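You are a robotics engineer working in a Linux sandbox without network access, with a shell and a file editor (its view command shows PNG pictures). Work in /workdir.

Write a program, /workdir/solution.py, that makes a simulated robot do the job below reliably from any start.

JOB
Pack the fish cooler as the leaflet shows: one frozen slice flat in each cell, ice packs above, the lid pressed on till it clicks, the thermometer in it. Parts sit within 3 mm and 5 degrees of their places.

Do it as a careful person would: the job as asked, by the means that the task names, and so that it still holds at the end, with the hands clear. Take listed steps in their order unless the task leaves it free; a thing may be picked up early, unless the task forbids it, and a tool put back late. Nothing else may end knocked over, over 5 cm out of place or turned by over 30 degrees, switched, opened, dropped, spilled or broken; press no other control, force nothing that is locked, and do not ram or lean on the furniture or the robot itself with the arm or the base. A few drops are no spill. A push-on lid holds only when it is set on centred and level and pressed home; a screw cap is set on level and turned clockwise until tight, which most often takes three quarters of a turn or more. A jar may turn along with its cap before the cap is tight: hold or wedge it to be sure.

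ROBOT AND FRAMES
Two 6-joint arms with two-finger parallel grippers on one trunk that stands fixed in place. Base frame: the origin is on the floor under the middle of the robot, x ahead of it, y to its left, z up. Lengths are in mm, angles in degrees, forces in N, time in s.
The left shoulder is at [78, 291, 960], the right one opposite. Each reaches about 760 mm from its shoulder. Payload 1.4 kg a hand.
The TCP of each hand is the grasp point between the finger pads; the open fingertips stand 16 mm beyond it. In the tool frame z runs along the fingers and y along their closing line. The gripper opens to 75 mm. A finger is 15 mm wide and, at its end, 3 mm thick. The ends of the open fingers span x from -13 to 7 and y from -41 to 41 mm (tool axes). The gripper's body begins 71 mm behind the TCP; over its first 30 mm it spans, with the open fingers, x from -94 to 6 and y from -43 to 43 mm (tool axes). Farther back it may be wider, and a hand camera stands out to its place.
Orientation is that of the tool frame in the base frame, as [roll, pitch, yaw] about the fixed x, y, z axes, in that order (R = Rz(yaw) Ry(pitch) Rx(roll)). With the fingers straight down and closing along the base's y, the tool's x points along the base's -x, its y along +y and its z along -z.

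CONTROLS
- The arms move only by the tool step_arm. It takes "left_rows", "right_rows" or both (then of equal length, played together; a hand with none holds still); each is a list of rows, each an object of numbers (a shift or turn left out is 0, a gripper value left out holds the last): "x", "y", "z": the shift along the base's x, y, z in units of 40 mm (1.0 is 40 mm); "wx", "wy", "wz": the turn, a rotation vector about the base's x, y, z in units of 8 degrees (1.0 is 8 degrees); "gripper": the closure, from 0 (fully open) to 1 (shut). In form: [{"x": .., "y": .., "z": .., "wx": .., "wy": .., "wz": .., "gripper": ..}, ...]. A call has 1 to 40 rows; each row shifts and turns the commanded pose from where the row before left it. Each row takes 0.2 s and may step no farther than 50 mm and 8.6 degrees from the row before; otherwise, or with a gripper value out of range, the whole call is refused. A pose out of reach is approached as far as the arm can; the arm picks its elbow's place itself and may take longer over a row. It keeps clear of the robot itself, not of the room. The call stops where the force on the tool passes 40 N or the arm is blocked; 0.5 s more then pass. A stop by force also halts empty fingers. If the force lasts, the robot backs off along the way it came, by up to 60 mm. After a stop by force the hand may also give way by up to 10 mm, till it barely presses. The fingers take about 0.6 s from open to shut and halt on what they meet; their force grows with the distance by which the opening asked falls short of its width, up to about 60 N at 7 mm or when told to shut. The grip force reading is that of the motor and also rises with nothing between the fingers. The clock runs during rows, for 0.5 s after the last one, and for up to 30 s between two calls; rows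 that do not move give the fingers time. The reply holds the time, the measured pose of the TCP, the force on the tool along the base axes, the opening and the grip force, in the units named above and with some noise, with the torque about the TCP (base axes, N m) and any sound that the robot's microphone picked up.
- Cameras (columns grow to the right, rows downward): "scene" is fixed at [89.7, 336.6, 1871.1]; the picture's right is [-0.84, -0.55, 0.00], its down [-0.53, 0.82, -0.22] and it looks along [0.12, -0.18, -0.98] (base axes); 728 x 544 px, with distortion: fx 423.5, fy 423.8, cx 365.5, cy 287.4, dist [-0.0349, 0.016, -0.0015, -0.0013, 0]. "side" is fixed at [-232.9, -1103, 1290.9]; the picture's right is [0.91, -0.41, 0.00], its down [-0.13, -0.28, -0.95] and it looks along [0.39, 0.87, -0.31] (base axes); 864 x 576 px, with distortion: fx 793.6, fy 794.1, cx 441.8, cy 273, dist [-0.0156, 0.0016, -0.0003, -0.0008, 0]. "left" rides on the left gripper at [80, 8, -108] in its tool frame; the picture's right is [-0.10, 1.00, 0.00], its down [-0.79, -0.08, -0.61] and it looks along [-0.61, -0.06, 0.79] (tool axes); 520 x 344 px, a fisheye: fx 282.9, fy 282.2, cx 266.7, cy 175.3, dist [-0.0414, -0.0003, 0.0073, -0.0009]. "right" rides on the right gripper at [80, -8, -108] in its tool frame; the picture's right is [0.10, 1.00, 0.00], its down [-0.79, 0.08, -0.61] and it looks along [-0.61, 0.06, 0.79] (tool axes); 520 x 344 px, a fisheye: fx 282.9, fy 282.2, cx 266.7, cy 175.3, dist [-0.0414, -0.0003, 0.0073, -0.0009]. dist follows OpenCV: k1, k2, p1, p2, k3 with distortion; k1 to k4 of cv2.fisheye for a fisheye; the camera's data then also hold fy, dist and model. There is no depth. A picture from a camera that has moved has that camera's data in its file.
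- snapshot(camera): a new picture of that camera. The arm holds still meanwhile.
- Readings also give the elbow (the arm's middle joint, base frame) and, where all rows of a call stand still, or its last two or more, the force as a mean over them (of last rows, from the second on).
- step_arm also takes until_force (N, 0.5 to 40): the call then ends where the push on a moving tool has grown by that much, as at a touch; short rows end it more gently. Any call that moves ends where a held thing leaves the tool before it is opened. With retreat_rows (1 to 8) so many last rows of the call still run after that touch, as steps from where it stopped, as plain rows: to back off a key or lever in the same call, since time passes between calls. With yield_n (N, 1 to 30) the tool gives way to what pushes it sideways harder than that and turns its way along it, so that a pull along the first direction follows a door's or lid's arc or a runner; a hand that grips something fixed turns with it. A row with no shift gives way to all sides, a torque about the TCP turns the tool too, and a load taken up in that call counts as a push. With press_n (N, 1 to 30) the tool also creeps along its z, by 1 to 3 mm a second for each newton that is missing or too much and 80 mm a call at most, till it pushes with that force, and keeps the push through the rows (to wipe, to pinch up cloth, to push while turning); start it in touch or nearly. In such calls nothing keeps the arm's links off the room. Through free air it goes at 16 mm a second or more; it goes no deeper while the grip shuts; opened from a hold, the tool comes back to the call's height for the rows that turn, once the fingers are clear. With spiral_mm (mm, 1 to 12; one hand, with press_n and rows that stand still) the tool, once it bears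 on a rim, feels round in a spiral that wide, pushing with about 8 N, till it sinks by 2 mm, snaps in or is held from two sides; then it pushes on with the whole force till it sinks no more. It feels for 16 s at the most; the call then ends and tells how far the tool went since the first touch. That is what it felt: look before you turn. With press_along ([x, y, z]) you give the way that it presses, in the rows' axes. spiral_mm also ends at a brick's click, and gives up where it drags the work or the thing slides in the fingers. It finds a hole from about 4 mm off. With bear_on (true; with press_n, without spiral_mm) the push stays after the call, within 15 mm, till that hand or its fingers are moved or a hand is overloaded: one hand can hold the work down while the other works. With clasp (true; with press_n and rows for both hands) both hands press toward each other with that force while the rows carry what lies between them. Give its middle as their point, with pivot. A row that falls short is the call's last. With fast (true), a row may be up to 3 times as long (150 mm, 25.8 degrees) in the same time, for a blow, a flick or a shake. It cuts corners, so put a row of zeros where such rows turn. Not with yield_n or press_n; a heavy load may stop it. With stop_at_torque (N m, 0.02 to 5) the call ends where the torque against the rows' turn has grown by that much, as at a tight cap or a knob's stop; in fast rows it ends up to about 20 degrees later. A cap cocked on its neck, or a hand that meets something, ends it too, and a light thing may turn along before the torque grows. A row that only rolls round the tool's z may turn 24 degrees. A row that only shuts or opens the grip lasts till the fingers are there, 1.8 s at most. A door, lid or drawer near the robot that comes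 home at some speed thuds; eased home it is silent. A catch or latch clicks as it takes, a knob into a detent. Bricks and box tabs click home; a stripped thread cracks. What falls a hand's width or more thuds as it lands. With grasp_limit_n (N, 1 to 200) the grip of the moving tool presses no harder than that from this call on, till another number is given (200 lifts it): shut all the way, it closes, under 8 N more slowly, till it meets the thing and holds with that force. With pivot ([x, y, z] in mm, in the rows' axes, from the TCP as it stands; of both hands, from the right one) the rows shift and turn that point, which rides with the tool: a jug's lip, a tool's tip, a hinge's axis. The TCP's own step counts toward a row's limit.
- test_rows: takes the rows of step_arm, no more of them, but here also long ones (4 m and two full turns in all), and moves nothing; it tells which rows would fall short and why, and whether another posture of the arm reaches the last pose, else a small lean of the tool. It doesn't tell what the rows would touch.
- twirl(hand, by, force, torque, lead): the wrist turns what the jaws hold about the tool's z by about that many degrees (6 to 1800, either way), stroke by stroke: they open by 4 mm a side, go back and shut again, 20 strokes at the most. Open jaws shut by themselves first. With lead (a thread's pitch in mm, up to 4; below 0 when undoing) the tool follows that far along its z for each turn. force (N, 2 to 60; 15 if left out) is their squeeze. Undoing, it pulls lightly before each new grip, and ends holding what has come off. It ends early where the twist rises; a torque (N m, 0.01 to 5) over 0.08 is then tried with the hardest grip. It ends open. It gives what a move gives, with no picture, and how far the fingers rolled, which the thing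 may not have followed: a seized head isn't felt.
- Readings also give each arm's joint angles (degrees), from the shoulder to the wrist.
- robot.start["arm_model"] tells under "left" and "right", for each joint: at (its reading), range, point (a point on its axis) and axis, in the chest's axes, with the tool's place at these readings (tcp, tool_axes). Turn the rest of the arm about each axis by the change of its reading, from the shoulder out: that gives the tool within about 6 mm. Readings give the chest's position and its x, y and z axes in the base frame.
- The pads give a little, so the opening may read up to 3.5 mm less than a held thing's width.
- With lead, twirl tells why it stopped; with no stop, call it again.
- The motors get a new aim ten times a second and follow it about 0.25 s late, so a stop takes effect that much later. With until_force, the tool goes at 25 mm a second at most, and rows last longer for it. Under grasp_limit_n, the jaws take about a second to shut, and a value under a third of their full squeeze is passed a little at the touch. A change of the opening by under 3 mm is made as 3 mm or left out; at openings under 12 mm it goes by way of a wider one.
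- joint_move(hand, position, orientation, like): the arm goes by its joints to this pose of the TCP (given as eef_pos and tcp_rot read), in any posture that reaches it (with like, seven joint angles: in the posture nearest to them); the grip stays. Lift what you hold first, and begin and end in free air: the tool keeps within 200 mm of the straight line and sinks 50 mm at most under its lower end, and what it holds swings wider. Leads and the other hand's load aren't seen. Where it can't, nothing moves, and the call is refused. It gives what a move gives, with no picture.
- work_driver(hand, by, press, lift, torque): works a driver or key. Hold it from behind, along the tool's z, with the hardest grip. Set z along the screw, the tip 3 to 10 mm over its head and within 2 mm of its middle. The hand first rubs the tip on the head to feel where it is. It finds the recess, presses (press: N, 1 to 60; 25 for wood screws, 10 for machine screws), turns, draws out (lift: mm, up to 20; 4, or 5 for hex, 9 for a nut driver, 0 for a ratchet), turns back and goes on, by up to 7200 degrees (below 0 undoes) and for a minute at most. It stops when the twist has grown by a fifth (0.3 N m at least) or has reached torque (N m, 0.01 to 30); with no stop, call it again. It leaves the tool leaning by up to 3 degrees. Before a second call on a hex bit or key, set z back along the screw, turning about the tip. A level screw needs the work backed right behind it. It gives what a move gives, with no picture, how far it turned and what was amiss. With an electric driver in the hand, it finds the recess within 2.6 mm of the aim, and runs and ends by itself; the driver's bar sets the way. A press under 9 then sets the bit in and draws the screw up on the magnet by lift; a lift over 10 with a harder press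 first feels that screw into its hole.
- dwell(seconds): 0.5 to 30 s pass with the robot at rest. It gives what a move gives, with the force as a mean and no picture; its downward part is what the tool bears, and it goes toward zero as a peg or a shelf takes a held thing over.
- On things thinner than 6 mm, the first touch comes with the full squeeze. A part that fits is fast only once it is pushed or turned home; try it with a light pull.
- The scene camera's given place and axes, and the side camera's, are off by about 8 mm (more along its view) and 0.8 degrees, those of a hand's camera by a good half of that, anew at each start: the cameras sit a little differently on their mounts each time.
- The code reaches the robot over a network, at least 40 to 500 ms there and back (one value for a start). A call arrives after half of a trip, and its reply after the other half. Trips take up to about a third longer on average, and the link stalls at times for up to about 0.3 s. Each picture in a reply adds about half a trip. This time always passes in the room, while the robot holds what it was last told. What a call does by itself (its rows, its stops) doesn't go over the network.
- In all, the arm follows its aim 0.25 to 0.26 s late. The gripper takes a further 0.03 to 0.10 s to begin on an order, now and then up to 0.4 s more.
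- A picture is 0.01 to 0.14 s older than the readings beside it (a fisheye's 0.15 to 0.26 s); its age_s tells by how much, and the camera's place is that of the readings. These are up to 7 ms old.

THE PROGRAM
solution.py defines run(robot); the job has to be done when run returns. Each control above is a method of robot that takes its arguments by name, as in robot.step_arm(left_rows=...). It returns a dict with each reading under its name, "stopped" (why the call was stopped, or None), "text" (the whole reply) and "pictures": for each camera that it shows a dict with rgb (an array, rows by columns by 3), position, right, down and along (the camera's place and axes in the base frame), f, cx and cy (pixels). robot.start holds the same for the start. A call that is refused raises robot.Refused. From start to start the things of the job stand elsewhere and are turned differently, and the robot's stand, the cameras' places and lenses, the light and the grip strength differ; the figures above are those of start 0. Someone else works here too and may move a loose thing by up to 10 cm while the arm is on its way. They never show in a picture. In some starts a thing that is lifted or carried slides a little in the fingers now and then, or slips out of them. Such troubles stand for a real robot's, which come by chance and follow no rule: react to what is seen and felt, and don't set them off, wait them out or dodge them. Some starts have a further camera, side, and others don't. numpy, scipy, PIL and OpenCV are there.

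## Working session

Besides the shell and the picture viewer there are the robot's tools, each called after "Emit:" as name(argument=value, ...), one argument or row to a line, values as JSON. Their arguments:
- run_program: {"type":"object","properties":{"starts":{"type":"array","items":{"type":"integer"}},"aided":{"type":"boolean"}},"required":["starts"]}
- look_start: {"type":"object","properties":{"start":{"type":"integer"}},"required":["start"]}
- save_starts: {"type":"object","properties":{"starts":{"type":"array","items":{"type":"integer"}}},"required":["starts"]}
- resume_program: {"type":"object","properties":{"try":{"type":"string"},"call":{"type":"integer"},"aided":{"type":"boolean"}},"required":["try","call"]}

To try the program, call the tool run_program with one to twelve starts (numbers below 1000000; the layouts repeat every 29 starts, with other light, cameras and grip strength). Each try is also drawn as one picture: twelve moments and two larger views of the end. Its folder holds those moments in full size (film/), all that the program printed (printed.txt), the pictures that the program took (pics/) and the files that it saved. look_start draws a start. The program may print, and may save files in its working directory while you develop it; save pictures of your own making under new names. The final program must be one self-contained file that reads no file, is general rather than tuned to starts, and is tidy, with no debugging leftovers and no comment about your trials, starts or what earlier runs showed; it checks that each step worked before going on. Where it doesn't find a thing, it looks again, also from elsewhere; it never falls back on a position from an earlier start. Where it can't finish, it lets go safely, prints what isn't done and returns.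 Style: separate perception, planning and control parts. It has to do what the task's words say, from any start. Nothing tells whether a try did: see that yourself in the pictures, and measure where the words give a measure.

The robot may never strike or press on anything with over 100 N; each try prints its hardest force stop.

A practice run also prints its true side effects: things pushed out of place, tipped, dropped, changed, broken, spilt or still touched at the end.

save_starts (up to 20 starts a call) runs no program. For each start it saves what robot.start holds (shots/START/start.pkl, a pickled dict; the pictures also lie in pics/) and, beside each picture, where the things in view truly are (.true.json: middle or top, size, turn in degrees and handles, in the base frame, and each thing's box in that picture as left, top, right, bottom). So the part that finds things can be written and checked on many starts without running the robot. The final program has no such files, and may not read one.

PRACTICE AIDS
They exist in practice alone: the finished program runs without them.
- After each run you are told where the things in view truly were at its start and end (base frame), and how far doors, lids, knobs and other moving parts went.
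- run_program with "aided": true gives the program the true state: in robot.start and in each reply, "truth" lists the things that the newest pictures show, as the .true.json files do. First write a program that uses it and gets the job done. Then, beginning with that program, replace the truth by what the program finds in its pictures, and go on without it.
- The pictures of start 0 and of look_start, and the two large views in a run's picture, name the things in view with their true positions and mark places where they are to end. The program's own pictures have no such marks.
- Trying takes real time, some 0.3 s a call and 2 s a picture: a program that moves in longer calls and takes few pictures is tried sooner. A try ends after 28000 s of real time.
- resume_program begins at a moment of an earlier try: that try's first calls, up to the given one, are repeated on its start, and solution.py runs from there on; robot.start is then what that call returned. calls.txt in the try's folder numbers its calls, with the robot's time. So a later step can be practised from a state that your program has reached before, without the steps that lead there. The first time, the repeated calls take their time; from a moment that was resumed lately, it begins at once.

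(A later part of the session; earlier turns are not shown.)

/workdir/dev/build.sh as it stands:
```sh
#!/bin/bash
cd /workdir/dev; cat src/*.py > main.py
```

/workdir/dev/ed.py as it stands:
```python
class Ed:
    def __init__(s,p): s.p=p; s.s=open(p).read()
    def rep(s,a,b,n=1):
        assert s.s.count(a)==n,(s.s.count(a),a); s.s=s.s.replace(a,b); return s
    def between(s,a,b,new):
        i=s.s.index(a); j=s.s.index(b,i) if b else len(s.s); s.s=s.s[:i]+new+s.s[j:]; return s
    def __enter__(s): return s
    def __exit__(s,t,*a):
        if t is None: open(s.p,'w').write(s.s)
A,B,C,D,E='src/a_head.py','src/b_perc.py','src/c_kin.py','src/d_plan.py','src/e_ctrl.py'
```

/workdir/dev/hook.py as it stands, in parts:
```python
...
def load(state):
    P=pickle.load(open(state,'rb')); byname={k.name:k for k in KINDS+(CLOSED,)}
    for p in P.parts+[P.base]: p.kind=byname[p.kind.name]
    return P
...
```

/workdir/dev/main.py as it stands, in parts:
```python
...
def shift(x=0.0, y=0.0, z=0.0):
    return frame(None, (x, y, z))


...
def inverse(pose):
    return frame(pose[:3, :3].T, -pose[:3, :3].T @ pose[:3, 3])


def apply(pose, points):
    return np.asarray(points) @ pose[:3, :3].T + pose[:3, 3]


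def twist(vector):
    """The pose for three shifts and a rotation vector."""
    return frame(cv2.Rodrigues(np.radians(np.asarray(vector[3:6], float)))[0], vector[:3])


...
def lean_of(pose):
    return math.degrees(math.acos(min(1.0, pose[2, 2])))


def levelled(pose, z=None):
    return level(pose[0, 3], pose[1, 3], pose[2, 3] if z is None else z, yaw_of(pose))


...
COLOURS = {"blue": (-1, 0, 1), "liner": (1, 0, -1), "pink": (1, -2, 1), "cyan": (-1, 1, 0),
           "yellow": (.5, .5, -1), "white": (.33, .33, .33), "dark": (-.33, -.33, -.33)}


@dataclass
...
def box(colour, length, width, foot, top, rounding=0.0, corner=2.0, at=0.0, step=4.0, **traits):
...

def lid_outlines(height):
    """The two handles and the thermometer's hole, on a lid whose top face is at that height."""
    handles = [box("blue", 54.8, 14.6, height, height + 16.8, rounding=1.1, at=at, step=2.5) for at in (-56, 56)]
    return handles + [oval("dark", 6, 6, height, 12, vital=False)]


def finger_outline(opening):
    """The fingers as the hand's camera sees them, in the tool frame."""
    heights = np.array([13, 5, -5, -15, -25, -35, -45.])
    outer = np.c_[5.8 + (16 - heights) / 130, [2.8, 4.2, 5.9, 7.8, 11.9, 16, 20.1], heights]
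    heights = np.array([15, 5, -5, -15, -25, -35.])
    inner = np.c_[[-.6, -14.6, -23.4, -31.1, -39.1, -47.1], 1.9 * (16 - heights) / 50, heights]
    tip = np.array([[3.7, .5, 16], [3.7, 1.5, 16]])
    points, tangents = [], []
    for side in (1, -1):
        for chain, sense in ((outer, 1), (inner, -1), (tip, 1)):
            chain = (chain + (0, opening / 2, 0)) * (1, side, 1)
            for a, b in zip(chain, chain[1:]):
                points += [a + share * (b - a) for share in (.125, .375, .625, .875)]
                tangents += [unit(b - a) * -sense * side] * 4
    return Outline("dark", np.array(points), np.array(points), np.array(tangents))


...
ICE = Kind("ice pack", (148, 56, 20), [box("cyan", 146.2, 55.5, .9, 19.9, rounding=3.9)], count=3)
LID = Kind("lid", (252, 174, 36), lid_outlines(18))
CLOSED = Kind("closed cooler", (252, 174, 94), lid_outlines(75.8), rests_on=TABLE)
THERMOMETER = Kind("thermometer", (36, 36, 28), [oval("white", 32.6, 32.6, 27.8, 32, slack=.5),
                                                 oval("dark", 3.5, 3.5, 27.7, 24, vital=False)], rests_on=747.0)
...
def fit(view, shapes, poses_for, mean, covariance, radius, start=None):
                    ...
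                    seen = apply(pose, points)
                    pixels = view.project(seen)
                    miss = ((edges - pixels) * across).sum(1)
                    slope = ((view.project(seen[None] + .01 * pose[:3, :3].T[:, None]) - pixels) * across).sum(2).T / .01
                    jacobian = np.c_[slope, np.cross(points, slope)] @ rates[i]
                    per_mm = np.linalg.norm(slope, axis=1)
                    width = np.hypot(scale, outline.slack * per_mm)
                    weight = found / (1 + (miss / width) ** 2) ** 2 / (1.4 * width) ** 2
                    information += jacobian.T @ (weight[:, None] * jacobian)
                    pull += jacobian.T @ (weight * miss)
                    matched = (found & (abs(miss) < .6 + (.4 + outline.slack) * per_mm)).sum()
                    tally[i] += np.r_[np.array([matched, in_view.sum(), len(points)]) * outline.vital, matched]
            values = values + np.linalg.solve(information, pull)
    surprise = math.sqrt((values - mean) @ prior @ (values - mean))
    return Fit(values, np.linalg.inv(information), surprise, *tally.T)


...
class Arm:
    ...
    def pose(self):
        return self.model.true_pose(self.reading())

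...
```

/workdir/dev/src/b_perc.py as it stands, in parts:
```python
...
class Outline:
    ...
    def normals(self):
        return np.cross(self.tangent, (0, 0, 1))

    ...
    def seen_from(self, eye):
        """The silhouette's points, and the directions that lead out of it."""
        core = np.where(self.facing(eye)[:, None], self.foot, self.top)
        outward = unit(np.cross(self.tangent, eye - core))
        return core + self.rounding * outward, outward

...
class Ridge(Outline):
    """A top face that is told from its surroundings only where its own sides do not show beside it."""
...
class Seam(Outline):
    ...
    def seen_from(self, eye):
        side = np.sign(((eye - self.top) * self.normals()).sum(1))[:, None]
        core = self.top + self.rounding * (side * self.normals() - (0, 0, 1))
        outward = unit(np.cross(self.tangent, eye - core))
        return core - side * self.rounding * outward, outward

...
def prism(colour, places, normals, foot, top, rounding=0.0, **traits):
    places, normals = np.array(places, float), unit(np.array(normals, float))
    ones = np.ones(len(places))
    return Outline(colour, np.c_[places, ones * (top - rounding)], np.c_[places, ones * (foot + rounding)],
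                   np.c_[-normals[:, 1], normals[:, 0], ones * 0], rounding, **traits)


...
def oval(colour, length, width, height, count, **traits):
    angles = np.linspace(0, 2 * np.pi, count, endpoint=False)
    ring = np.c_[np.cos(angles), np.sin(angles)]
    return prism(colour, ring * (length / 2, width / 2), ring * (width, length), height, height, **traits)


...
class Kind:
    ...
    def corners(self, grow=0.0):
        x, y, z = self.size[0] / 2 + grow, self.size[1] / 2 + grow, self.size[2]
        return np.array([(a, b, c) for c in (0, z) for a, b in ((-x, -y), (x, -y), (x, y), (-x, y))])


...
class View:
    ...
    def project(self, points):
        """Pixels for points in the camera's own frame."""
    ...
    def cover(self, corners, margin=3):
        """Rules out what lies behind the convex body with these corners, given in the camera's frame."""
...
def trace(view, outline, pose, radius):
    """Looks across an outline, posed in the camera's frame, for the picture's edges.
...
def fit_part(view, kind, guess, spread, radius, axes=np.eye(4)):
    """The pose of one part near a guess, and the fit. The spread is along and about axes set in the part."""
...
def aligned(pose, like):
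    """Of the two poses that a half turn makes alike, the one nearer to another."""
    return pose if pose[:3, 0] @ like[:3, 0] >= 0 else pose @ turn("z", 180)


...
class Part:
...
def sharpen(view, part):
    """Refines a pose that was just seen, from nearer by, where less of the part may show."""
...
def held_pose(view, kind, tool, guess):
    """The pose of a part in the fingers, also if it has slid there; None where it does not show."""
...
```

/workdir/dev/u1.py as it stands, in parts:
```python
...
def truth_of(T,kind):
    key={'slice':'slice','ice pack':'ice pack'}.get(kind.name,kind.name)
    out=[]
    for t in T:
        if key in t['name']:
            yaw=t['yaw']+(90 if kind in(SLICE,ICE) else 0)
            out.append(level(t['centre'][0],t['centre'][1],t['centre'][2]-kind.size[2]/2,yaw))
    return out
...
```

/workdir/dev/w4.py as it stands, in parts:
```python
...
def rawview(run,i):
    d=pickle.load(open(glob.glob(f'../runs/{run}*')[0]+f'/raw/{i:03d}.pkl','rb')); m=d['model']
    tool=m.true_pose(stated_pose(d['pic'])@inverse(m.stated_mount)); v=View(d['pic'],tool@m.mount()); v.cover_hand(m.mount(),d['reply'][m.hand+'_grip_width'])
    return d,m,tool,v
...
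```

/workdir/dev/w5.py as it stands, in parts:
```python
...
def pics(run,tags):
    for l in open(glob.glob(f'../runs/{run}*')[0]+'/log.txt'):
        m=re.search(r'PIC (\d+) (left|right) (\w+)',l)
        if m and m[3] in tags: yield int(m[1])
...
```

```bash
cd /workdir/dev; cat > x1.py <<'E'
from w5 import *
for run in sys.argv[1:]:
    for i in pics(run,('place','close','examine')):
        d,m,tool,v=rawview(run,i)
        tl=truth_of(d['truth'],LID); tt=truth_of(d['truth'],THERMOMETER)
        if not tl or tl[0][2,3]<790: continue
        if d['load'] and d['load'][0]!='thermometer': continue
        hp=None
        if d['load']:
            k=THERMOMETER; hp=held_pose(v,k,tool,tool@d['load'][1]); v.cover(apply(inverse(v.pose)@hp,k.corners(1)))
        B=Part(CLOSED,d['base']); o=''
        for n in range(4):
            sharpen(v,B); o+=str(B.pose[:3,3])+' '
        tb=aligned(tl[0],B.pose)@shift(z=-58)
        if hp is not None and tt:
            e=(inverse(B.pose)@hp)[:3,3]; t=(inverse(tb)@tt[0])[:3,3]
            o+=f' est {e} truth {t} err {e-t} th-tool {(inverse(tool)@hp)[:3,3]}'
        print(run[-7:],i,'cam',(inverse(B.pose)@v.pose)[:3,3],o,'lid',tl[0][:3,3])
E
python3 x1.py 017_start0 017_start5 017_start28 014
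```

```text
_start0 97 cam [104.9 -12.1 268.2] [418.5 168.3 742.8] [418.9 168.7 743.7] [419.3 168.9 743.9] [419.6 169.  744. ]  lid [418. 182. 799.]
_start0 100 cam [107.1  71.4 285. ] [419.  168.9 743.1] [418.5 169.5 744.3] [418.2 169.7 744.8] [418.1 169.8 744.9]  est [ 21.9  78.4 144.8] truth [ 25.6  78.5 152. ] err [-3.8 -0.  -7.2] th-tool [ 0.4 -0.1 33.2] lid [418. 182. 799.]
_start0 101 cam [ 85.7  -5.6 220.3] [420.  170.5 744.4] [420.1 171.6 745.5] [420.2 172.8 746.3] [420.2 173.2 746.8]  est [-2.6  1.  82. ] truth [ 4.   0.1 91. ] err [-6.6  1.  -9. ] th-tool [ 0.4 -0.2 33.1] lid [418. 182. 799.]
_start0 102 cam [107.4  70.1 285.8] [418.5 169.8 744.7] [418.4 169.9 744.8] [418.3 169.9 744.9] [418.3 169.9 744.9]  est [ 20.4  76.5 146.8] truth [ 24.7  76.4 154. ] err [-4.2  0.1 -7.2] th-tool [ 0.5 -0.2 33.1] lid [418. 182. 799.]
_start0 103 cam [ 84.3  -5.8 219.4] [420.1 172.7 745.9] [420.2 173.6 746.8] [420.2 174.9 747.6] [420.2 175.3 747.9]  est [-3.2  1.5 80.8] truth [ 5.   1.1 91. ] err [ -8.2   0.4 -10.2] th-tool [ 0.5 -0.1 33. ] lid [418. 182. 799.]
_start0 104 cam [108.6  69.7 285.9] [418.  170.7 745.6] [418.  170.7 745.5] [418.  170.6 745.5] [418.  170.6 745.4]  est [ 22.3  76.9 146.6] truth [ 25.7  77.5 154. ] err [-3.3 -0.5 -7.4] th-tool [ 0.6 -0.1 33. ] lid [418. 182. 799.]
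_start0 105 cam [ 84.9  -4.7 219.6] [419.9 173.6 746.6] [419.9 174.8 747.5] [419.9 175.  747.7] [419.9 175.4 747.9]  est [-2.4  2.  81.1] truth [ 6.   1.1 91. ] err [-8.4  0.9 -9.9] th-tool [ 0.6 -0.1 32.9] lid [418. 182. 799.]
_start0 106 cam [110.5  69.1 287.1] [418.3 170.8 746.1] [418.4 170.6 745.8] [418.5 170.5 745.6] [418.5 170.4 745.5]  est [ 24.4  76.5 147.9] truth [ 27.7  77.5 156. ] err [-3.2 -1.  -8.1] th-tool [ 0.6 -0.1 32.9] lid [419. 182. 799.]
_start0 107 cam [ 85.9  -4.9 222. ] [419.9 172.4 746.4] [419.9 173.3 747. ] [420.  174.1 747.5] [420.  174.4 747.7]  est [-1.9  1.4 83.9] truth [ 6.   1.1 94. ] err [ -7.9   0.3 -10.1] th-tool [ 0.6 -0.1 32.8] lid [419. 182. 799.]
_start0 111 cam [-105.    23.8  261. ] [420.2 171.1 743.6] [420.8 168.7 740.8] [421.1 168.9 740.2] [421.2 169.  740. ]  est [-24.4 -32.  131.3] truth [-27.5 -28.5 135. ] err [ 3.1 -3.5 -3.7] th-tool [ 4.3 -0.1 33.6] lid [419. 182. 799.]
_start0 112 cam [-80.7  58.4 210.5] [419.8 167.  744.7] [419.6 166.9 744.9] [419.6 166.9 744.9] [419.5 166.8 744.8]  est [ 0.  -1.2 82.7] truth [-4.1  3.9 91. ] err [ 4.1 -5.1 -8.3] th-tool [ 4.4 -0.1 33.6] lid [419. 182. 799.]
_start0 113 cam [-110.3   29.   258.9] [420.1 166.3 743.2] [420.3 166.4 743. ] [420.5 167.  742.4] [420.7 167.6 741.7]  est [-29.6 -29.3 130.4] truth [-32.6 -25.6 135. ] err [ 3.  -3.8 -4.6] th-tool [ 4.4 -0.1 33.5] lid [419. 182. 799.]
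_start0 114 cam [-81.5  58.3 210.6] [419.8 166.6 744.6] [419.6 166.6 744.9] [419.6 166.6 744.9] [419.5 166.5 744.9]  est [-0.5 -1.8 83.2] truth [-5.1  2.9 91. ] err [ 4.5 -4.7 -7.8] th-tool [ 4.5 -0.1 33.5] lid [419. 182. 799.]
_start5 118 cam [  8.9 104.4 257.9] [500.7 157.  742.2] [499.9 156.9 743.6] [499.8 157.  743.8] [499.8 157.  743.8]  lid [514. 132. 799.]
_start5 121 cam [144.4  74.4 253.3] [500.9 157.5 741.8] [500.5 158.4 742.7] [500.4 158.7 743.1] [500.4 158.9 743.2]  est [ 37.2  82.3 135.9] truth [ 44.1  82.6 142. ] err [-6.9 -0.3 -6.1] th-tool [ 8.6 -0.3 34.2] lid [514. 132. 799.]
_start5 122 cam [103.8  -4.  197.6] [501.5 156.  743.9] [501.7 157.4 744.9] [501.8 158.8 745.7] [501.9 159.7 746.3]  est [-4.   1.1 80.6] truth [ 5.   1.2 88. ] err [-8.9 -0.1 -7.4] th-tool [ 8.7 -0.3 34.1] lid [514. 132. 799.]
_start5 123 cam [138.   -9.1 227. ] [502.5 159.  745.1] [502.7 159.6 745.6] [502.9 160.  745.8] [503.  160.2 745.9]  lid [514. 132. 799.]
start28 98 cam [107.5 -12.6 280.1] [374.4 145.5 741.3] [374.5 145.8 742. ] [374.6 145.8 742.2] [374.6 145.9 742.2]  lid [372. 138. 799.]
start28 101 cam [ 79.9  31.7 280.7] [374.7 144.9 739.2] [374.9 144.6 739. ] [375.2 144.4 738.7] [375.5 144.1 738.3]  est [ 27.6 -34.4 129.2] truth [ 28.7 -34.1 131. ] err [-1.1 -0.3 -1.8] th-tool [ 0.9 -0.2 33.7] lid [372. 138. 798.]
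start28 102 cam [ 54.9  73.6 229.2] [375.7 145.1 740.7] [375.5 144.9 741.1] [375.6 144.9 741.1] [375.6 144.9 741.1]  est [-0.1  1.3 81.1] truth [ 2.2  2.9 85. ] err [-2.3 -1.6 -3.9] th-tool [ 1.  -0.2 34.2] lid [372. 138. 798.]
start28 103 cam [ 19.1  86.5 274.9] [374.9 144.3 741.2] [375.  144.3 741.6] [375.1 144.3 741.7] [375.3 144.3 741.8]  lid [372. 138. 798.]
014 4 cam [107.1  -9.7 262.8] [416.5 165.6 741.2] [417.1 167.  743.5] [417.6 167.5 744.3] [417.9 167.8 744.5]  lid [416. 180. 799.]
014 7 cam [131.4  70.1 244.2] [416.7 167.5 742. ] [416.1 168.5 743.2] [415.9 168.7 743.5] [415.9 168.8 743.5]  est [ 32.6  77.  114.7] truth [ 32.  78. 118.] err [ 0.6 -1.  -3.3] th-tool [ 5.9  0.1 35.1] lid [416. 181. 798.]
014 8 cam [ 99.6  -5.6 209.3] [417.6 169.8 743.4] [417.6 171.  744.5] [417.7 171.9 745.1] [417.7 172.4 745.5]  est [-1.9  1.4 81.8] truth [ 0.  1. 87.] err [-1.9  0.4 -5.2] th-tool [ 6.   0.1 35.1] lid [416. 181. 798.]
014 9 cam [127.6  -5.1 242. ] [417.6 170.5 743.6] [417.6 171.  744. ] [417.5 171.4 744.3] [417.5 171.6 744.4]  lid [416. 181. 798.]
```

```bash
cd /workdir/dev; cat > x2.py <<'E'
from w5 import *
out=[]
for run,i,box_ in (('017_start0',97,(200,10,330,230)),('017_start0',101,(200,0,330,220)),('017_start5',118,(130,60,390,200)),('017_start28',103,(130,40,390,180))):
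    d,m,tool,v=rawview(run,i); x0,y0,x1,y1=box_
    im=d['pic']['rgb'][y0:y1,x0:x1,::-1]; s=4 if y1-y0>200 else 3
    out.append(cv2.resize(im,None,fx=s,fy=s,interpolation=cv2.INTER_CUBIC))
H=880; W=520*2+780
can=np.zeros((H,W,3),np.uint8); can[:880,:520]=out[0]; can[:880,520:1040]=out[1]; can[:420,1040:]=out[2]; can[440:860,1040:]=out[3]
cv2.imwrite('../v/a.png',can)
E
python3 x2.py; python3 - <<'E'
import json
for t in json.load(open('/workdir/shots/0/pics/000_scene.true.json'))['things']:
    if 'lid' in t['name'] or 'therm' in t['name']: print(t)
E
```

```text
{'name': 'round thermometer', 'centre': [255.0, 388.0, 761.0], 'size': [36.0, 36.0, 28.0], 'yaw': -89.0, 'tilt': 0, 'foot_top_z': [747.0, 775.0], 'box': [297, 353, 311, 368]}
{'name': 'white cooler lid', 'centre': [442.0, 480.0, 762.0], 'size': [252.0, 174.0, 36.0], 'yaw': -89.0, 'tilt': 0, 'foot_top_z': [744.0, 780.0], 'box': [171, 294, 281, 412]}
```

View /workdir/v/a.png

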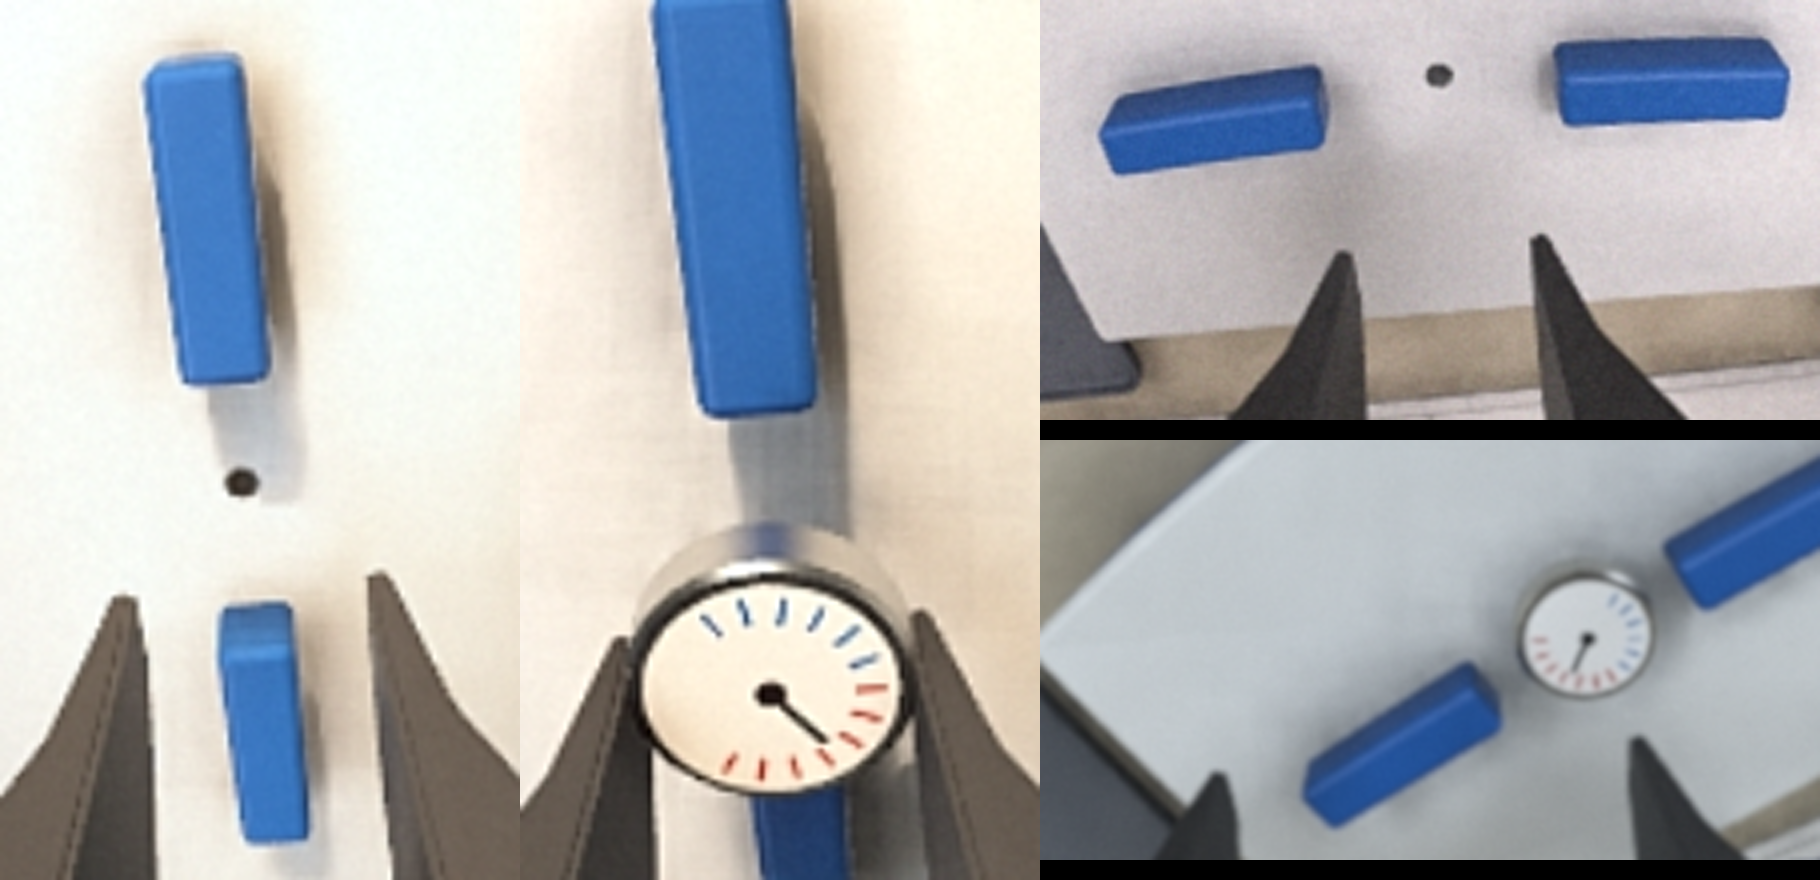

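```bash
cd /workdir/dev; cat > x3.py <<'E'
from w5 import *
# residuals of lid outer edges after fitting with them + handles; shape parameters
def mk(L=54.8,W=14.6,H=16.8,at=56,r=1.1,col='white',LL=252,WW=174,rr=1.0,top=76):
    hs=[box("blue",L,W,top,top+H,rounding=r,at=a,step=2.5) for a in(-at,at)]
    e=box(col,LL,WW,top-18,top,rounding=rr,corner=8,step=6,vital=False)
    return Kind('c',(252,174,94),hs+[oval("dark",6,6,top,12,vital=False),Ridge(**vars(e))])
data=[]
for run in ('017_start0','017_start5','017_start28','014'):
    for i in pics(run,('place','close','examine')):
        d,m,tool,v=rawview(run,i)
        tl=truth_of(d['truth'],LID)
        if not tl or tl[0][2,3]<790: continue
        if d['load'] and d['load'][0]!='thermometer': continue
        hp=None
        if d['load']:
            hp=held_pose(v,THERMOMETER,tool,tool@d['load'][1]); v.cover(apply(inverse(v.pose)@hp,THERMOMETER.corners(1)))
        B=Part(CLOSED,levelled(d['base'],741)); sharpen(v,B); data.append((run,i,v,B.pose,d,hp,tl))
if __name__=='__main__':
  for col in ('white','blue'):
    k=mk(col=col); print(col)
    for run,i,v,p,d,hp,tl in data:
        for n in range(3): p,r=fit_part(v,k,p,(3,3,3,.5,.5,1),6)
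        o=''
        for ol in k.outlines:
            T=inverse(v.pose)@p; pts,edges,across,inv,found=trace(v,ol,T,2.5); miss=((edges-v.project(apply(T,pts)))*across).sum(1)
            n=ol.normals(); 
            if len(pts)==12: o+=' hole %.2f'%np.median(miss[found]) if found.any() else ''; continue
            o+=' |'
            for ax,sg in((0,1),(0,-1),(1,1),(1,-1)):
                s=found&(n[:,ax]*sg>.9); o+=' %5.2f'%np.median(miss[s]) if s.sum()>2 else '     .'
        tt=truth_of(d['truth'],THERMOMETER); tb=aligned(tl[0],p)@shift(z=-58); e=''
        if hp is not None and tt: e=(inverse(p)@hp)[:3,3]-(inverse(tb)@tt[0])[:3,3]
        print(run[-3:],i,p[:3,3],'l%.1f'%lean_of(p),o,e)
E
python3 x3.py
```

```text
white
rt0 97 [419.3 166.2 738.8] l0.4  | -0.37  1.98  0.20  0.43 |  2.09 -0.15  0.13  0.73 hole 0.19 |     . -0.17  0.02 -0.06 
rt0 100 [418.5 167.8 741.1] l0.9  | -0.22  1.20  0.25  0.06 |  1.24  0.01  0.36  0.16 hole 0.25 |     . -0.40 -0.07  0.03 [-2.6  2.  -4.1]
rt0 101 [420.1 167.4 738.9] l0.4  |     .  2.76  0.06  0.93 |     .     .  0.02  2.14 |     . -0.07  0.01 -0.01 [-2.2  0.2 -1.1]
rt0 102 [418.7 167.6 741. ] l0.9  | -0.26  1.13  0.19  0.08 |  1.31 -0.02  0.36  0.14 hole 0.13 |     . -0.40 -0.10  0.01 [-3.3  2.2 -4. ]
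rt0 103 [420.1 168.  739.1] l0.4  |     .  2.76  0.08  1.07 |     .     .  0.00  2.07 |     .  0.02 -0.02 -0.01 [-2.2 -0.5 -1.4]
rt0 104 [418.5 167.9 741.1] l1.0  | -0.27  1.14  0.18  0.10 |  1.42  0.01  0.35  0.14 hole 0.27 |     . -0.36 -0.07  0.02 [-2.5  1.8 -3.7]
rt0 105 [420.  167.9 739. ] l0.4  |     .  2.80  0.07  1.13 |     .     . -0.00  2.34 |     .  0.04 -0.01 -0.03 [-2.3  0.1 -1. ]
rt0 106 [418.9 167.5 741.1] l1.0  | -0.23     .  0.22  0.08 |  1.22 -0.00  0.33  0.17 hole 0.13 |     . -0.37 -0.09  0.03 [-2.4  1.4 -4.3]
rt0 107 [420.1 167.2 738.9] l0.5  |     .  2.77  0.05  0.91 |     .     .  0.02  2.18 |     .  0.01  0.02 -0.02 [-2.4 -0.6 -1.3]
rt0 111 [419.  168.3 738.8] l1.3  |  0.14  0.57 -0.48 -0.07 |  1.97 -0.45 -0.48 -0.04 hole 0.39 | -0.06  0.94  0.10 -0.07 [ 2.3 -2.3 -1.9]
rt0 112 [421.2 167.9 740.3] l0.8  |     .     .  1.05  0.01 |     .     .     .     . |  0.09  0.08 -0.15 -0.09 [ 1.5 -3.2 -3.9]
rt0 113 [419.3 168.5 738.9] l1.2  | -0.06 -0.03 -1.39  0.01 |  1.99 -0.12 -0.92  0.03 hole 0.46 | -0.33  1.73  0.08 -0.01 [ 1.3 -2.4 -1.3]
rt0 114 [421.2 167.8 740.2] l0.8  |     .     .  1.01  0.03 |     .     .     .     . |  0.11  0.13 -0.17 -0.12 [ 2.  -2.6 -3.2]
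rt5 118 [501.5 156.8 739.4] l0.7  | -1.01  2.54  0.20  0.38 |  2.36 -1.13  0.32  0.29 hole 0.30 | -0.03 -0.02     . -0.15 
rt5 121 [500.5 155.9 739.7] l0.9  | -0.28  0.96  0.06 -0.03 |  1.54  0.10  0.29  0.15 hole 0.12 |     . -0.28 -0.08 -0.02 [-4.6  2.1 -3.6]
rt5 122 [501.6 152.9 739.9] l0.3  |     .  2.13  0.75 -0.09 |     .     .  2.39  0.07 |     . -0.07 -0.02 -0.03 [-3.   0.1 -1. ]
rt5 123 [502.6 154.5 740.2] l0.6  | -0.16  1.64  0.14  0.38 |     .  0.00  0.19  0.94 hole -0.75 |     . -0.05  0.01 -0.04 
t28 98 [375.2 144.7 739. ] l0.2  | -1.24  1.28 -0.04 -0.05 |  1.24 -0.16  0.09  0.20 hole -0.07 |     . -0.00 -0.01 -0.04 
t28 101 [374.3 145.4 737.5] l0.6  | -0.93  1.69 -0.79 -0.16 |  2.43 -0.07 -1.05  0.00 hole -0.22 |  0.09 -0.01 -0.06 -1.19 [-0.6  0.2 -1. ]
t28 102 [375.1 144.8 738.4] l0.9  |     .  2.23 -0.22     . |  1.97     .  0.10  0.16 | -0.24 -0.24  0.22 -0.03 [-1.6 -0.4 -1.2]
t28 103 [374.5 144.6 738.3] l0.9  |     .  2.39 -0.17 -0.07 |  1.31  0.09  0.02 -0.01 |  0.13  0.11     . -0.10 
014 4 [417.3 164.7 738.8] l0.5  | -0.49  2.10  0.10  0.70 |  2.70 -0.07  0.09  1.13 hole 0.20 |     . -0.25 -0.01 -0.04 
014 7 [416.6 165.5 739.7] l0.9  | -0.17     .  0.32  0.10 |  2.08  0.02  0.51  0.15 hole 0.17 |     . -0.28 -0.08  0.02 [ 2.8  1.2 -0.2]
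014 8 [417.8 165.7 737.7] l0.5  |     .  2.66  0.05  1.31 |     .     .  0.00  2.27 |     . -0.12  0.01  0.02 [ 3.2 -0.4  2.6]
014 9 [417.2 167.7 737.8] l0.8  | -2.76  2.63  0.79  0.23 |  0.06  3.01  1.58  0.08 hole -0.73 |     .  0.03 -0.05 -0.04 
blue
rt0 97 [419.4 165.7 738.7] l0.6  | -0.28  1.63  0.19  0.41 |  2.18 -0.15  0.16  0.72 hole 0.11 |     .     .     . -0.08 
rt0 100 [417.9 167.4 741.7] l1.3  |  0.11  0.60  0.12  0.08 |  1.00  0.08  0.36  0.08 hole 0.23 |     .     . -0.43  0.01 [-3.5  2.2 -5. ]
rt0 101 [419.8 168.1 739.8] l0.1  |     .  2.30  0.03  0.92 |     .     .  0.02  2.06 |     .     .     . -0.04 [-2.6  0.3 -2.1]
rt0 102 [418.8 166.9 740.8] l1.1  | -0.09  0.74  0.11  0.10 |  1.50  0.03  0.45  0.07 hole 0.18 |     .     . -0.23 -0.01 [-3.9  2.3 -3.7]
rt0 103 [419.8 165.4 739.8] l0.2  |     .  0.01  0.06  1.06 |     .     .  0.02  1.94 |     .     .     . -0.01 [ 0.6 -0.4 -2.2]
rt0 104 [417.8 167.7 741.9] l1.4  |  0.15     .  0.07  0.09 |  1.18  0.10  0.30  0.04 hole 0.26 |     .     . -0.57  0.00 [-3.4  1.9 -4.7]
rt0 105 [418.  167.9 741.8] l1.2  |     .  0.00  0.35  0.33 |     .     .  0.03  1.50 |     .     .     . -0.01 [-1.9  0.4 -3.9]
rt0 106 [418.4 167.1 741.6] l1.3  |  0.05     .  0.11  0.10 |  1.12  0.15  0.37  0.06 hole 0.10 |     .     . -0.29 -0.01 [-3.3  1.6 -4.9]
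rt0 107 [418.1 167.3 741.8] l1.2  |     .  0.02  0.32  0.37 |     .     .  0.07  1.43 |     .     .     . -0.03 [-1.8 -0.2 -4.2]
rt0 111 [420.3 170.1 737.3] l0.8  | -0.06  1.76 -0.03 -0.02 |  1.91 -0.30 -0.23 -0.01 hole 0.44 |     .     .     . -0.01 [ 1.7 -2.4 -0.6]
rt0 112 [419.7 166.5 744.6] l0.3  |     . -0.08  0.06  0.03 |     .     .     .     . |     .     .     .     . [ 4.1 -5.1 -8.1]
rt0 113 [423.2 171.6 733.7] l0.5  | -0.09  2.61 -0.09 -0.03 |     . -1.23 -0.00  0.02 hole 0.37 |     .     .     .  0.01 [-1.1 -2.5  3.2]
rt0 114 [419.7 165.7 744.2] l0.4  |     . -0.05  0.01  0.02 |     .     .     .     . | -2.66     .     .     . [ 4.6 -4.5 -7.2]
rt5 118 [497.9 157.  743.3] l1.7  | -0.17  0.14 -0.07 -0.09 |  0.28 -0.60 -0.08 -0.08 hole 0.34 |     .     .     . -0.10 
rt5 121 [499.5 157.2 741.3] l1.2  | -0.09  0.35 -0.09 -0.11 |  0.53  0.19  0.17  0.03 hole 0.10 |     .     . -0.57 -0.01 [-6.1  1.6 -5.6]
rt5 122 [502.  157.3 740.1] l0.4  |     .     .  0.04  0.60 |     .     .  0.08  2.24 |     .     .  0.02 -0.01 [-7.3 -0.6 -1.2]
rt5 123 [502.7 154.5 740.7] l0.7  |  0.14  1.21  0.12  0.34 |     . -0.05  0.09  1.01 hole -0.64 |     .     .  0.01 -0.35 
t28 98 [375.2 144.8 739.5] l0.2  | -1.04  1.00 -0.08 -0.05 |  1.03 -0.14  0.12  0.15 hole -0.10 |     .     .  0.00 -0.08 
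t28 101 [376.3 145.  739.2] l1.2  |  0.00  0.13 -0.80 -0.04 |  1.72  0.01 -0.62 -0.13 hole -0.17 |  0.00     .  0.02 -3.06 [-1.3 -1.  -3.2]
t28 102 [374.6 144.3 739.3] l1.1  |     .  1.01  0.04     . |  2.65     . -0.04  0.02 |  0.04     .  0.00 -0.04 [-1.  -0.7 -2. ]
t28 103 [374.5 144.7 738.5] l0.8  |     .  2.29 -0.13 -0.12 |  1.24  0.03 -0.02 -0.00 |  0.09  0.30     . -0.05 
014 4 [417.  164.6 739.3] l0.4  | -0.24  1.67  0.14  0.61 |  2.64 -0.09  0.08  1.15 hole 0.21 |     .     .     . -0.05 
014 7 [414.1 167.7 742.3] l1.8  |  0.06     . -0.02 -0.02 |  0.34  0.43  0.02 -0.02 hole 0.09 |     . -2.35     . -0.01 [ 0.9  0.4 -3.9]
014 8 [417.6 166.2 738. ] l0.3  |     .  2.72  0.04  1.36 |     .     .  0.00  2.26 |     .     .     . -0.02 [ 3.2 -0.4  2.3]
014 9 [415.1 168.3 741.4] l1.6  | -0.08 -0.01  0.24  0.29 |  1.46  0.02  0.09  0.99 hole 2.68 |     . -2.96     . -0.05 
```

```bash
cd /workdir/dev; cat > x4.py <<'E'
from x3 import *
from scipy.optimize import least_squares
par=dict(L=56.,W=15.,H=18.,at=57.5,r=1.5,rr=1.0,LL=252.,WW=174.)
free=['L','W','H','at','r','WW']
P=[p for _,_,_,p,*_ in data]
for it in range(4):
    k=mk(**par); obs=[]
    for j,(run,i,v,_,d,hp,tl) in enumerate(data):
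        for n in range(2): P[j],r=fit_part(v,k,P[j],(3,3,3,.5,.5,1),6)
        T=inverse(v.pose)@P[j]; obs.append([trace(v,ol,T,3) for ol in k.outlines])
    def res(x):
        q=dict(par); q.update(zip(free,x)); kk=mk(**q); out=[]; b=x[len(free):len(free)+2]
        for j,(run,i,v,*_) in enumerate(data):
            dv=x[len(free)+2+6*j:][:6]; T=inverse(v.pose)@P[j]@twist(dv)
            for n,(ol,ol0,(pts,edges,across,inv,found)) in enumerate(zip(kk.outlines,k.outlines,obs[j])):
                if len(ol.top)!=len(pts): raise SystemExit(('count',n,q))
                pp=ol.seen_from(inverse(T)[:3,3])[0]; m=((edges-v.project(apply(T,pp)))*across).sum(1)
                out.append((m-(b[0] if n<2 else b[1] if n==3 else 0))[found])
            out.append(dv*np.array([.05,.05,.05,.2,.2,.2]))
        out.append(b*3)
        return np.concatenate(out)
    x0=np.r_[[par[f] for f in free],0,0,np.zeros(6*len(data))]
    import main
    _box=main.box
    def fixed_box(colour,length,width,foot,top,rounding=0.,corner=2.,at=0.,step=4.,**t):
        half=np.array([length,width])/2-rounding; pl,no=[],[]
        for axis in (0,1):
            span=max(half[1-axis]-corner,.5); cnt={(0,'blue'):5,(1,'blue'):16,(0,'white'):26,(1,'white'):39}[axis,colour]
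            for al in np.linspace(-span,span,cnt):
                for s in(-1,1): pl.append(np.roll([s*half[axis],al],axis)+(at,0)); no.append(np.roll([s,0],axis))
        return prism(colour,pl,no,foot,top,rounding,**t)
    import x3
    if it==0: x3.box=fixed_box; continue
    s=least_squares(res,x0,loss='cauchy',f_scale=.3,max_nfev=12); par.update(zip(free,s.x))
    for j in range(len(P)): P[j]=P[j]@twist(s.x[len(free)+2+6*j:][:6])
    print({a:round(b,2) for a,b in par.items()},s.x[len(free):len(free)+2].round(2),'cost',s.cost,np.median(abs(s.fun)))
for j,(run,i,v,_,d,hp,tl) in enumerate(data):
    p=P[j]; tt=truth_of(d['truth'],THERMOMETER); tb=aligned(tl[0],p)@shift(z=-58); e=''
    if hp is not None and tt: e=(inverse(p)@hp)[:3,3]-(inverse(tb)@tt[0])[:3,3]
    print(run[-3:],i,p[:3,3],'l%.1f'%lean_of(p),e)
E
time python3 x4.py
```

```text
{'L': np.float64(57.22), 'W': np.float64(16.19), 'H': np.float64(19.28), 'at': np.float64(56.75), 'r': np.float64(3.19), 'rr': 1.0, 'LL': 252.0, 'WW': np.float64(173.95)} [-0.5 -0.1] cost 76.30111475950119 0.10404969383572543
{'L': np.float64(57.31), 'W': np.float64(16.19), 'H': np.float64(19.31), 'at': np.float64(56.8), 'r': np.float64(3.21), 'rr': 1.0, 'LL': 252.0, 'WW': np.float64(174.05)} [-0.5  0. ] cost 74.37939670461101 0.10478721786252126
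{'L': np.float64(57.35), 'W': np.float64(16.2), 'H': np.float64(19.33), 'at': np.float64(56.85), 'r': np.float64(3.23), 'rr': 1.0, 'LL': 252.0, 'WW': np.float64(174.04)} [-0.5  0.1] cost 74.4366339766358 0.10358799169522548
rt0 97 [418.9 166.2 738.5] l0.2 
rt0 100 [419.5 167.5 739.8] l0.3 [-2.2  1.2 -1.9]
rt0 101 [419.9 167.1 738.7] l0.3 [-1.9  0.8 -0.9]
rt0 102 [419.8 167.3 739.6] l0.2 [-2.8  1.3 -1.6]
rt0 103 [419.9 167.6 738.8] l0.3 [-1.8  0.1 -1.2]
rt0 104 [419.5 167.6 739.8] l0.3 [-2.   0.9 -1.4]
rt0 105 [419.8 167.7 738.8] l0.3 [-2.1  0.7 -0.9]
rt0 106 [419.9 167.2 739.8] l0.3 [-1.9  0.5 -2. ]
rt0 107 [419.8 166.8 738.7] l0.3 [-2.   0.  -1.1]
rt0 111 [419.4 168.4 738.5] l0.7 [ 2.6 -3.2 -1.9]
rt0 112 [421.4 168.1 739.3] l0.3 [ 2.4 -3.2 -2.8]
rt0 113 [419.8 168.3 738.6] l0.7 [ 1.9 -3.3 -1.2]
rt0 114 [421.5 168.  739.3] l0.3 [ 2.8 -2.8 -2.3]
rt5 118 [501.5 156.7 739.3] l0.3 
rt5 121 [501.5 155.6 738.5] l0.2 [-4.5  1.3 -1.4]
rt5 122 [501.7 153.2 739.7] l0.3 [-3.4 -0.3 -0.9]
rt5 123 [502.4 155.4 740.1] l0.4 
t28 98 [374.9 144.3 738.5] l0.2 
t28 101 [374.2 145.1 736.7] l0.4 [-0.9 -0.1 -0.1]
t28 102 [375.9 144.5 737.8] l0.2 [-1.7 -0.7 -0.6]
t28 103 [374.4 144.5 738.2] l0.5 
014 4 [416.9 164.9 738.6] l0.3 
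014 7 [417.5 165.4 738.5] l0.3 [2.8 0.7 2. ]
014 8 [417.6 165.6 737.5] l0.4 [3.3 0.2 2.8]
014 9 [417.6 166.4 737.4] l0.3 
real	1m2.092s
user	1m7.423s
sys	0m0.208s
```

```bash
cd /workdir/dev; cp main.py /tmp/main_017.py; python3 w5.py sli,ice,lon,cro 017_start0 017_start1 017_start5 017_start28 > /tmp/w5_old.txt; tail -4 /tmp/w5_old.txt
python3 - <<'E'
from ed import *
with Ed(B) as e:
    e.rep('''                    information += jacobian.T @ (weight[:, None] * jacobian)
                    pull += jacobian.T @ (weight * miss)
''','''                    swelling = (weight @ jacobian) / (weight.sum() + BLEED ** -2)
                    information += jacobian.T @ (weight[:, None] * (jacobian - swelling))
                    pull += (jacobian - swelling).T @ (weight * miss)
''')
    e.rep('''           "yellow": (.5, .5, -1), "white": (.33, .33, .33), "dark": (-.33, -.33, -.33)}
''','''           "yellow": (.5, .5, -1), "white": (.33, .33, .33), "dark": (-.33, -.33, -.33)}
BLEED = 0.4     # pixels by which blur and glare may swell or shrink a whole outline
''')
    e.between('def lid_outlines(height):','def finger_outline','''def lid_outlines(height):
    """The two handles, the thermometer's hole and the edge, on a lid whose top face is at that height."""
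    handles = [box("blue", 56.7, 15.6, height, height + 19, rounding=3, at=at, step=2.5) for at in (-56.8, 56.8)]
    edge = box("white", 252, 174, height - 16, height, rounding=1, corner=8, step=8, vital=False)
    return handles + [oval("dark", 6, 6, height, 12, vital=False), Ridge(**vars(edge))]


''')
    e.rep('lid_outlines(18)','lid_outlines(16.7)'); e.rep('lid_outlines(75.8)','lid_outlines(74.7)')
E
./build.sh; sed -n '/^def lid_outlines/,/^def finger_outline/p' main.py; python3 w5.py sli,ice,lon,cro 017_start0 017_start1 017_start5 017_start28 > /tmp/w5_new.txt; tail -4 /tmp/w5_new.txt; python3 x1.py 017_start0 017_start5 017_start28 014
```

```text
long divider 4 rms [0.9 0.7 1.7]
cross divider 9 rms [0.8 0.8 3.2]
slice 24 rms [0.6 1.1 0.9]
ice pack 13 rms [0.8 2.7 0.8]
def lid_outlines(height):
    """The two handles, the thermometer's hole and the edge, on a lid whose top face is at that height."""
    handles = [box("blue", 56.7, 15.6, height, height + 19, rounding=3, at=at, step=2.5) for at in (-56.8, 56.8)]
    edge = box("white", 252, 174, height - 16, height, rounding=1, corner=8, step=8, vital=False)
    return handles + [oval("dark", 6, 6, height, 12, vital=False), Ridge(**vars(edge))]


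def finger_outline(opening):
long divider 4 rms [0.9 0.6 1.6]
cross divider 9 rms [0.8 0.9 3.2]
slice 24 rms [0.6 1.  0.9]
ice pack 13 rms [0.8 2.6 0.7]
_start0 97 cam [106.2 -11.8 272.8] [418.7 166.4 740.2] [418.9 166.3 740. ] [418.9 166.3 740. ] [418.9 166.3 740. ]  lid [418. 182. 799.]
_start0 100 cam [108.5  72.6 289.4] [419.7 167.5 741. ] [419.6 167.4 741. ] [419.6 167.4 741. ] [419.6 167.4 741. ]  est [ 23.6  79.7 148.9] truth [ 25.6  78.5 152. ] err [-2.   1.3 -3.1] th-tool [ 0.3 -0.1 33.2] lid [418. 182. 799.]
_start0 101 cam [ 86.7  -6.  228.3] [420.  167.8 740.8] [419.9 167.7 740.5] [419.9 167.7 740.5] [419.9 167.7 740.5]  est [ 1.2  0.8 88.2] truth [ 4.   0.1 91. ] err [-2.8  0.8 -2.8] th-tool [ 0.4 -0.2 33.2] lid [418. 182. 799.]
_start0 102 cam [108.   71.1 290.4] [419.4 168.1 742.2] [419.7 167.5 741.3] [419.8 167.3 741.1] [419.8 167.3 741.1]  est [ 21.9  77.7 150.8] truth [ 24.7  76.4 154. ] err [-2.8  1.3 -3.2] th-tool [ 0.5 -0.2 33.1] lid [418. 182. 799.]
_start0 103 cam [ 88.5  -6.3 228. ] [420.1 168.5 741.2] [419.9 167.9 740.4] [419.9 167.8 740.4] [419.9 167.9 740.4]  est [ 3.   1.2 88.2] truth [ 5.   1.1 91. ] err [-2.   0.1 -2.8] th-tool [ 0.5 -0.1 33.1] lid [418. 182. 799.]
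_start0 104 cam [108.8  71.1 291.2] [418.6 169.6 743.8] [419.3 168.1 741.8] [419.5 167.8 741.3] [419.5 167.7 741.2]  est [ 23.7  78.3 151.1] truth [ 25.7  77.5 154. ] err [-2.   0.9 -2.9] th-tool [ 0.5 -0.2 33. ] lid [418. 182. 799.]
_start0 105 cam [ 89.1  -5.2 228.5] [419.5 170.7 743.2] [419.8 168.2 740.8] [419.8 167.7 740.3] [419.7 167.7 740.4]  est [ 3.9  1.8 88.6] truth [ 6.   1.1 91. ] err [-2.1  0.7 -2.4] th-tool [ 0.5 -0.1 33. ] lid [418. 182. 799.]
_start0 106 cam [110.6  70.6 292.4] [418.6 170.  744.8] [419.2 168.6 743. ] [419.8 167.5 741.6] [419.9 167.3 741.3]  est [ 25.8  77.9 152.4] truth [ 27.7  77.5 156. ] err [-1.8  0.4 -3.6] th-tool [ 0.6 -0.1 32.9] lid [419. 182. 799.]
_start0 107 cam [ 89.4  -5.5 231.1] [419.9 172.  744.6] [419.5 169.8 742.9] [419.8 167.3 740.6] [419.8 166.9 740.1]  est [ 4.   1.2 91.4] truth [ 6.   1.1 94. ] err [-1.9  0.  -2.6] th-tool [ 0.6 -0.1 32.8] lid [419. 182. 799.]
_start0 111 cam [-104.5   24.2  258.5] [420.  168.1 742.2] [420.  168.1 742.2] [420.  168.1 742.2] [420.  168.1 742.2]  est [-23.4 -32.3 129.4] truth [-27.5 -28.5 135. ] err [ 4.1 -3.8 -5.6] th-tool [ 4.2 -0.2 33.6] lid [419. 182. 799.]
_start0 112 cam [-83.1  59.6 214.3] [421.8 168.1 741.3] [421.8 168.1 741. ] [421.7 168.  740.9] [421.6 168.  740.9]  est [-1.5  0.6 86.6] truth [-4.1  3.9 91. ] err [ 2.6 -3.4 -4.4] th-tool [ 4.3 -0.2 33.6] lid [419. 182. 799.]
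_start0 113 cam [-108.6   29.2  256.2] [419.8 167.  744.7] [419.8 167.  744.7] [419.8 167.  744.7] [419.8 167.  744.7]  est [-28.6 -29.8 127.7] truth [-32.6 -25.6 135. ] err [ 4.  -4.2 -7.3] th-tool [ 4.3 -0.2 33.5] lid [419. 182. 799.]
_start0 114 cam [-83.6  59.8 214.5] [421.7 167.9 741.2] [421.8 168.  741. ] [421.7 167.9 740.9] [421.6 167.9 740.8]  est [-2.1  0.  87.2] truth [-5.1  2.9 91. ] err [ 2.9 -2.9 -3.8] th-tool [ 4.4 -0.1 33.5] lid [419. 182. 799.]
_start5 118 cam [  8.4 106.2 260.7] [501.5 156.7 740.9] [501.4 156.7 740.9] [501.4 156.7 740.9] [501.4 156.7 740.9]  lid [514. 132. 799.]
_start5 121 cam [146.3  76.4 256.9] [501.5 155.8 740.1] [501.4 155.7 740.1] [501.4 155.7 740.1] [501.4 155.8 740.1]  est [ 39.6  83.8 139. ] truth [ 44.1  82.6 142. ] err [-4.6  1.3 -3. ] th-tool [ 8.6 -0.3 34.1] lid [514. 132. 799.]
_start5 122 cam [108.6  -4.7 203.9] [501.7 153.4 741.3] [501.6 152.9 741.1] [501.6 152.8 741.1] [501.6 152.8 741.1]  est [ 2.   0.9 85.8] truth [ 5.   1.2 88. ] err [-2.9 -0.3 -2.2] th-tool [ 8.7 -0.3 34.2] lid [514. 132. 799.]
_start5 123 cam [139.5  -9.4 233.2] [502.2 155.8 742.1] [502.4 155.5 741.8] [502.4 155.5 741.7] [502.4 155.5 741.7]  lid [514. 132. 799.]
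start28 98 cam [109.6 -14.  281.9] [374.8 144.3 739.8] [375.  144.5 739.9] [375.1 144.5 740. ] [375.1 144.5 740. ]  lid [372. 138. 799.]
start28 101 cam [ 80.1  33.  279. ] [374.9 146.  739.2] [374.9 146.  739.2] [374.9 146.  739.2] [374.9 146.  739.2]  est [ 26.4 -34.1 128.6] truth [ 28.7 -34.1 131. ] err [-2.3 -0.  -2.4] th-tool [ 0.8 -0.1 33.5] lid [372. 138. 798.]
start28 102 cam [ 56.5  75.6 230. ] [376.  144.6 739.3] [375.9 144.6 739.4] [375.8 144.6 739.4] [375.7 144.6 739.4]  est [ 0.6  2.1 83.1] truth [ 2.2  2.9 85. ] err [-1.6 -0.7 -1.9] th-tool [ 0.9 -0.2 34. ] lid [372. 138. 798.]
start28 103 cam [ 20.4  91.3 274.9] [374.9 144.5 739.9] [374.6 144.5 739.9] [374.4 144.5 739.8] [374.4 144.5 739.8]  lid [372. 138. 798.]
014 4 cam [108.4  -8.2 267.8] [416.8 165.  740.2] [416.9 165.  740.3] [416.9 165.  740.3] [416.9 165.  740.3]  lid [416. 180. 799.]
014 7 cam [132.5  72.  248.8] [417.5 165.5 740.1] [417.4 165.5 740.2] [417.4 165.5 740.2] [417.4 165.5 740.1]  est [ 34.5  78.6 118.6] truth [ 32.  78. 118.] err [2.5 0.6 0.6] th-tool [ 5.7  0.1 34.9] lid [416. 181. 798.]
014 8 cam [101.9  -6.1 217.7] [417.6 166.1 739.3] [417.5 165.8 739. ] [417.5 165.8 739. ] [417.5 165.9 739. ]  est [ 2.9  1.2 88.4] truth [ 0.  1. 87.] err [2.9 0.2 1.4] th-tool [ 5.8  0.1 35. ] lid [416. 181. 798.]
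014 9 cam [128.5  -5.5 249.5] [417.6 167.2 739.7] [417.6 166.8 739.2] [417.5 166.7 739.1] [417.5 166.7 739.1]  lid [416. 181. 798.]
```

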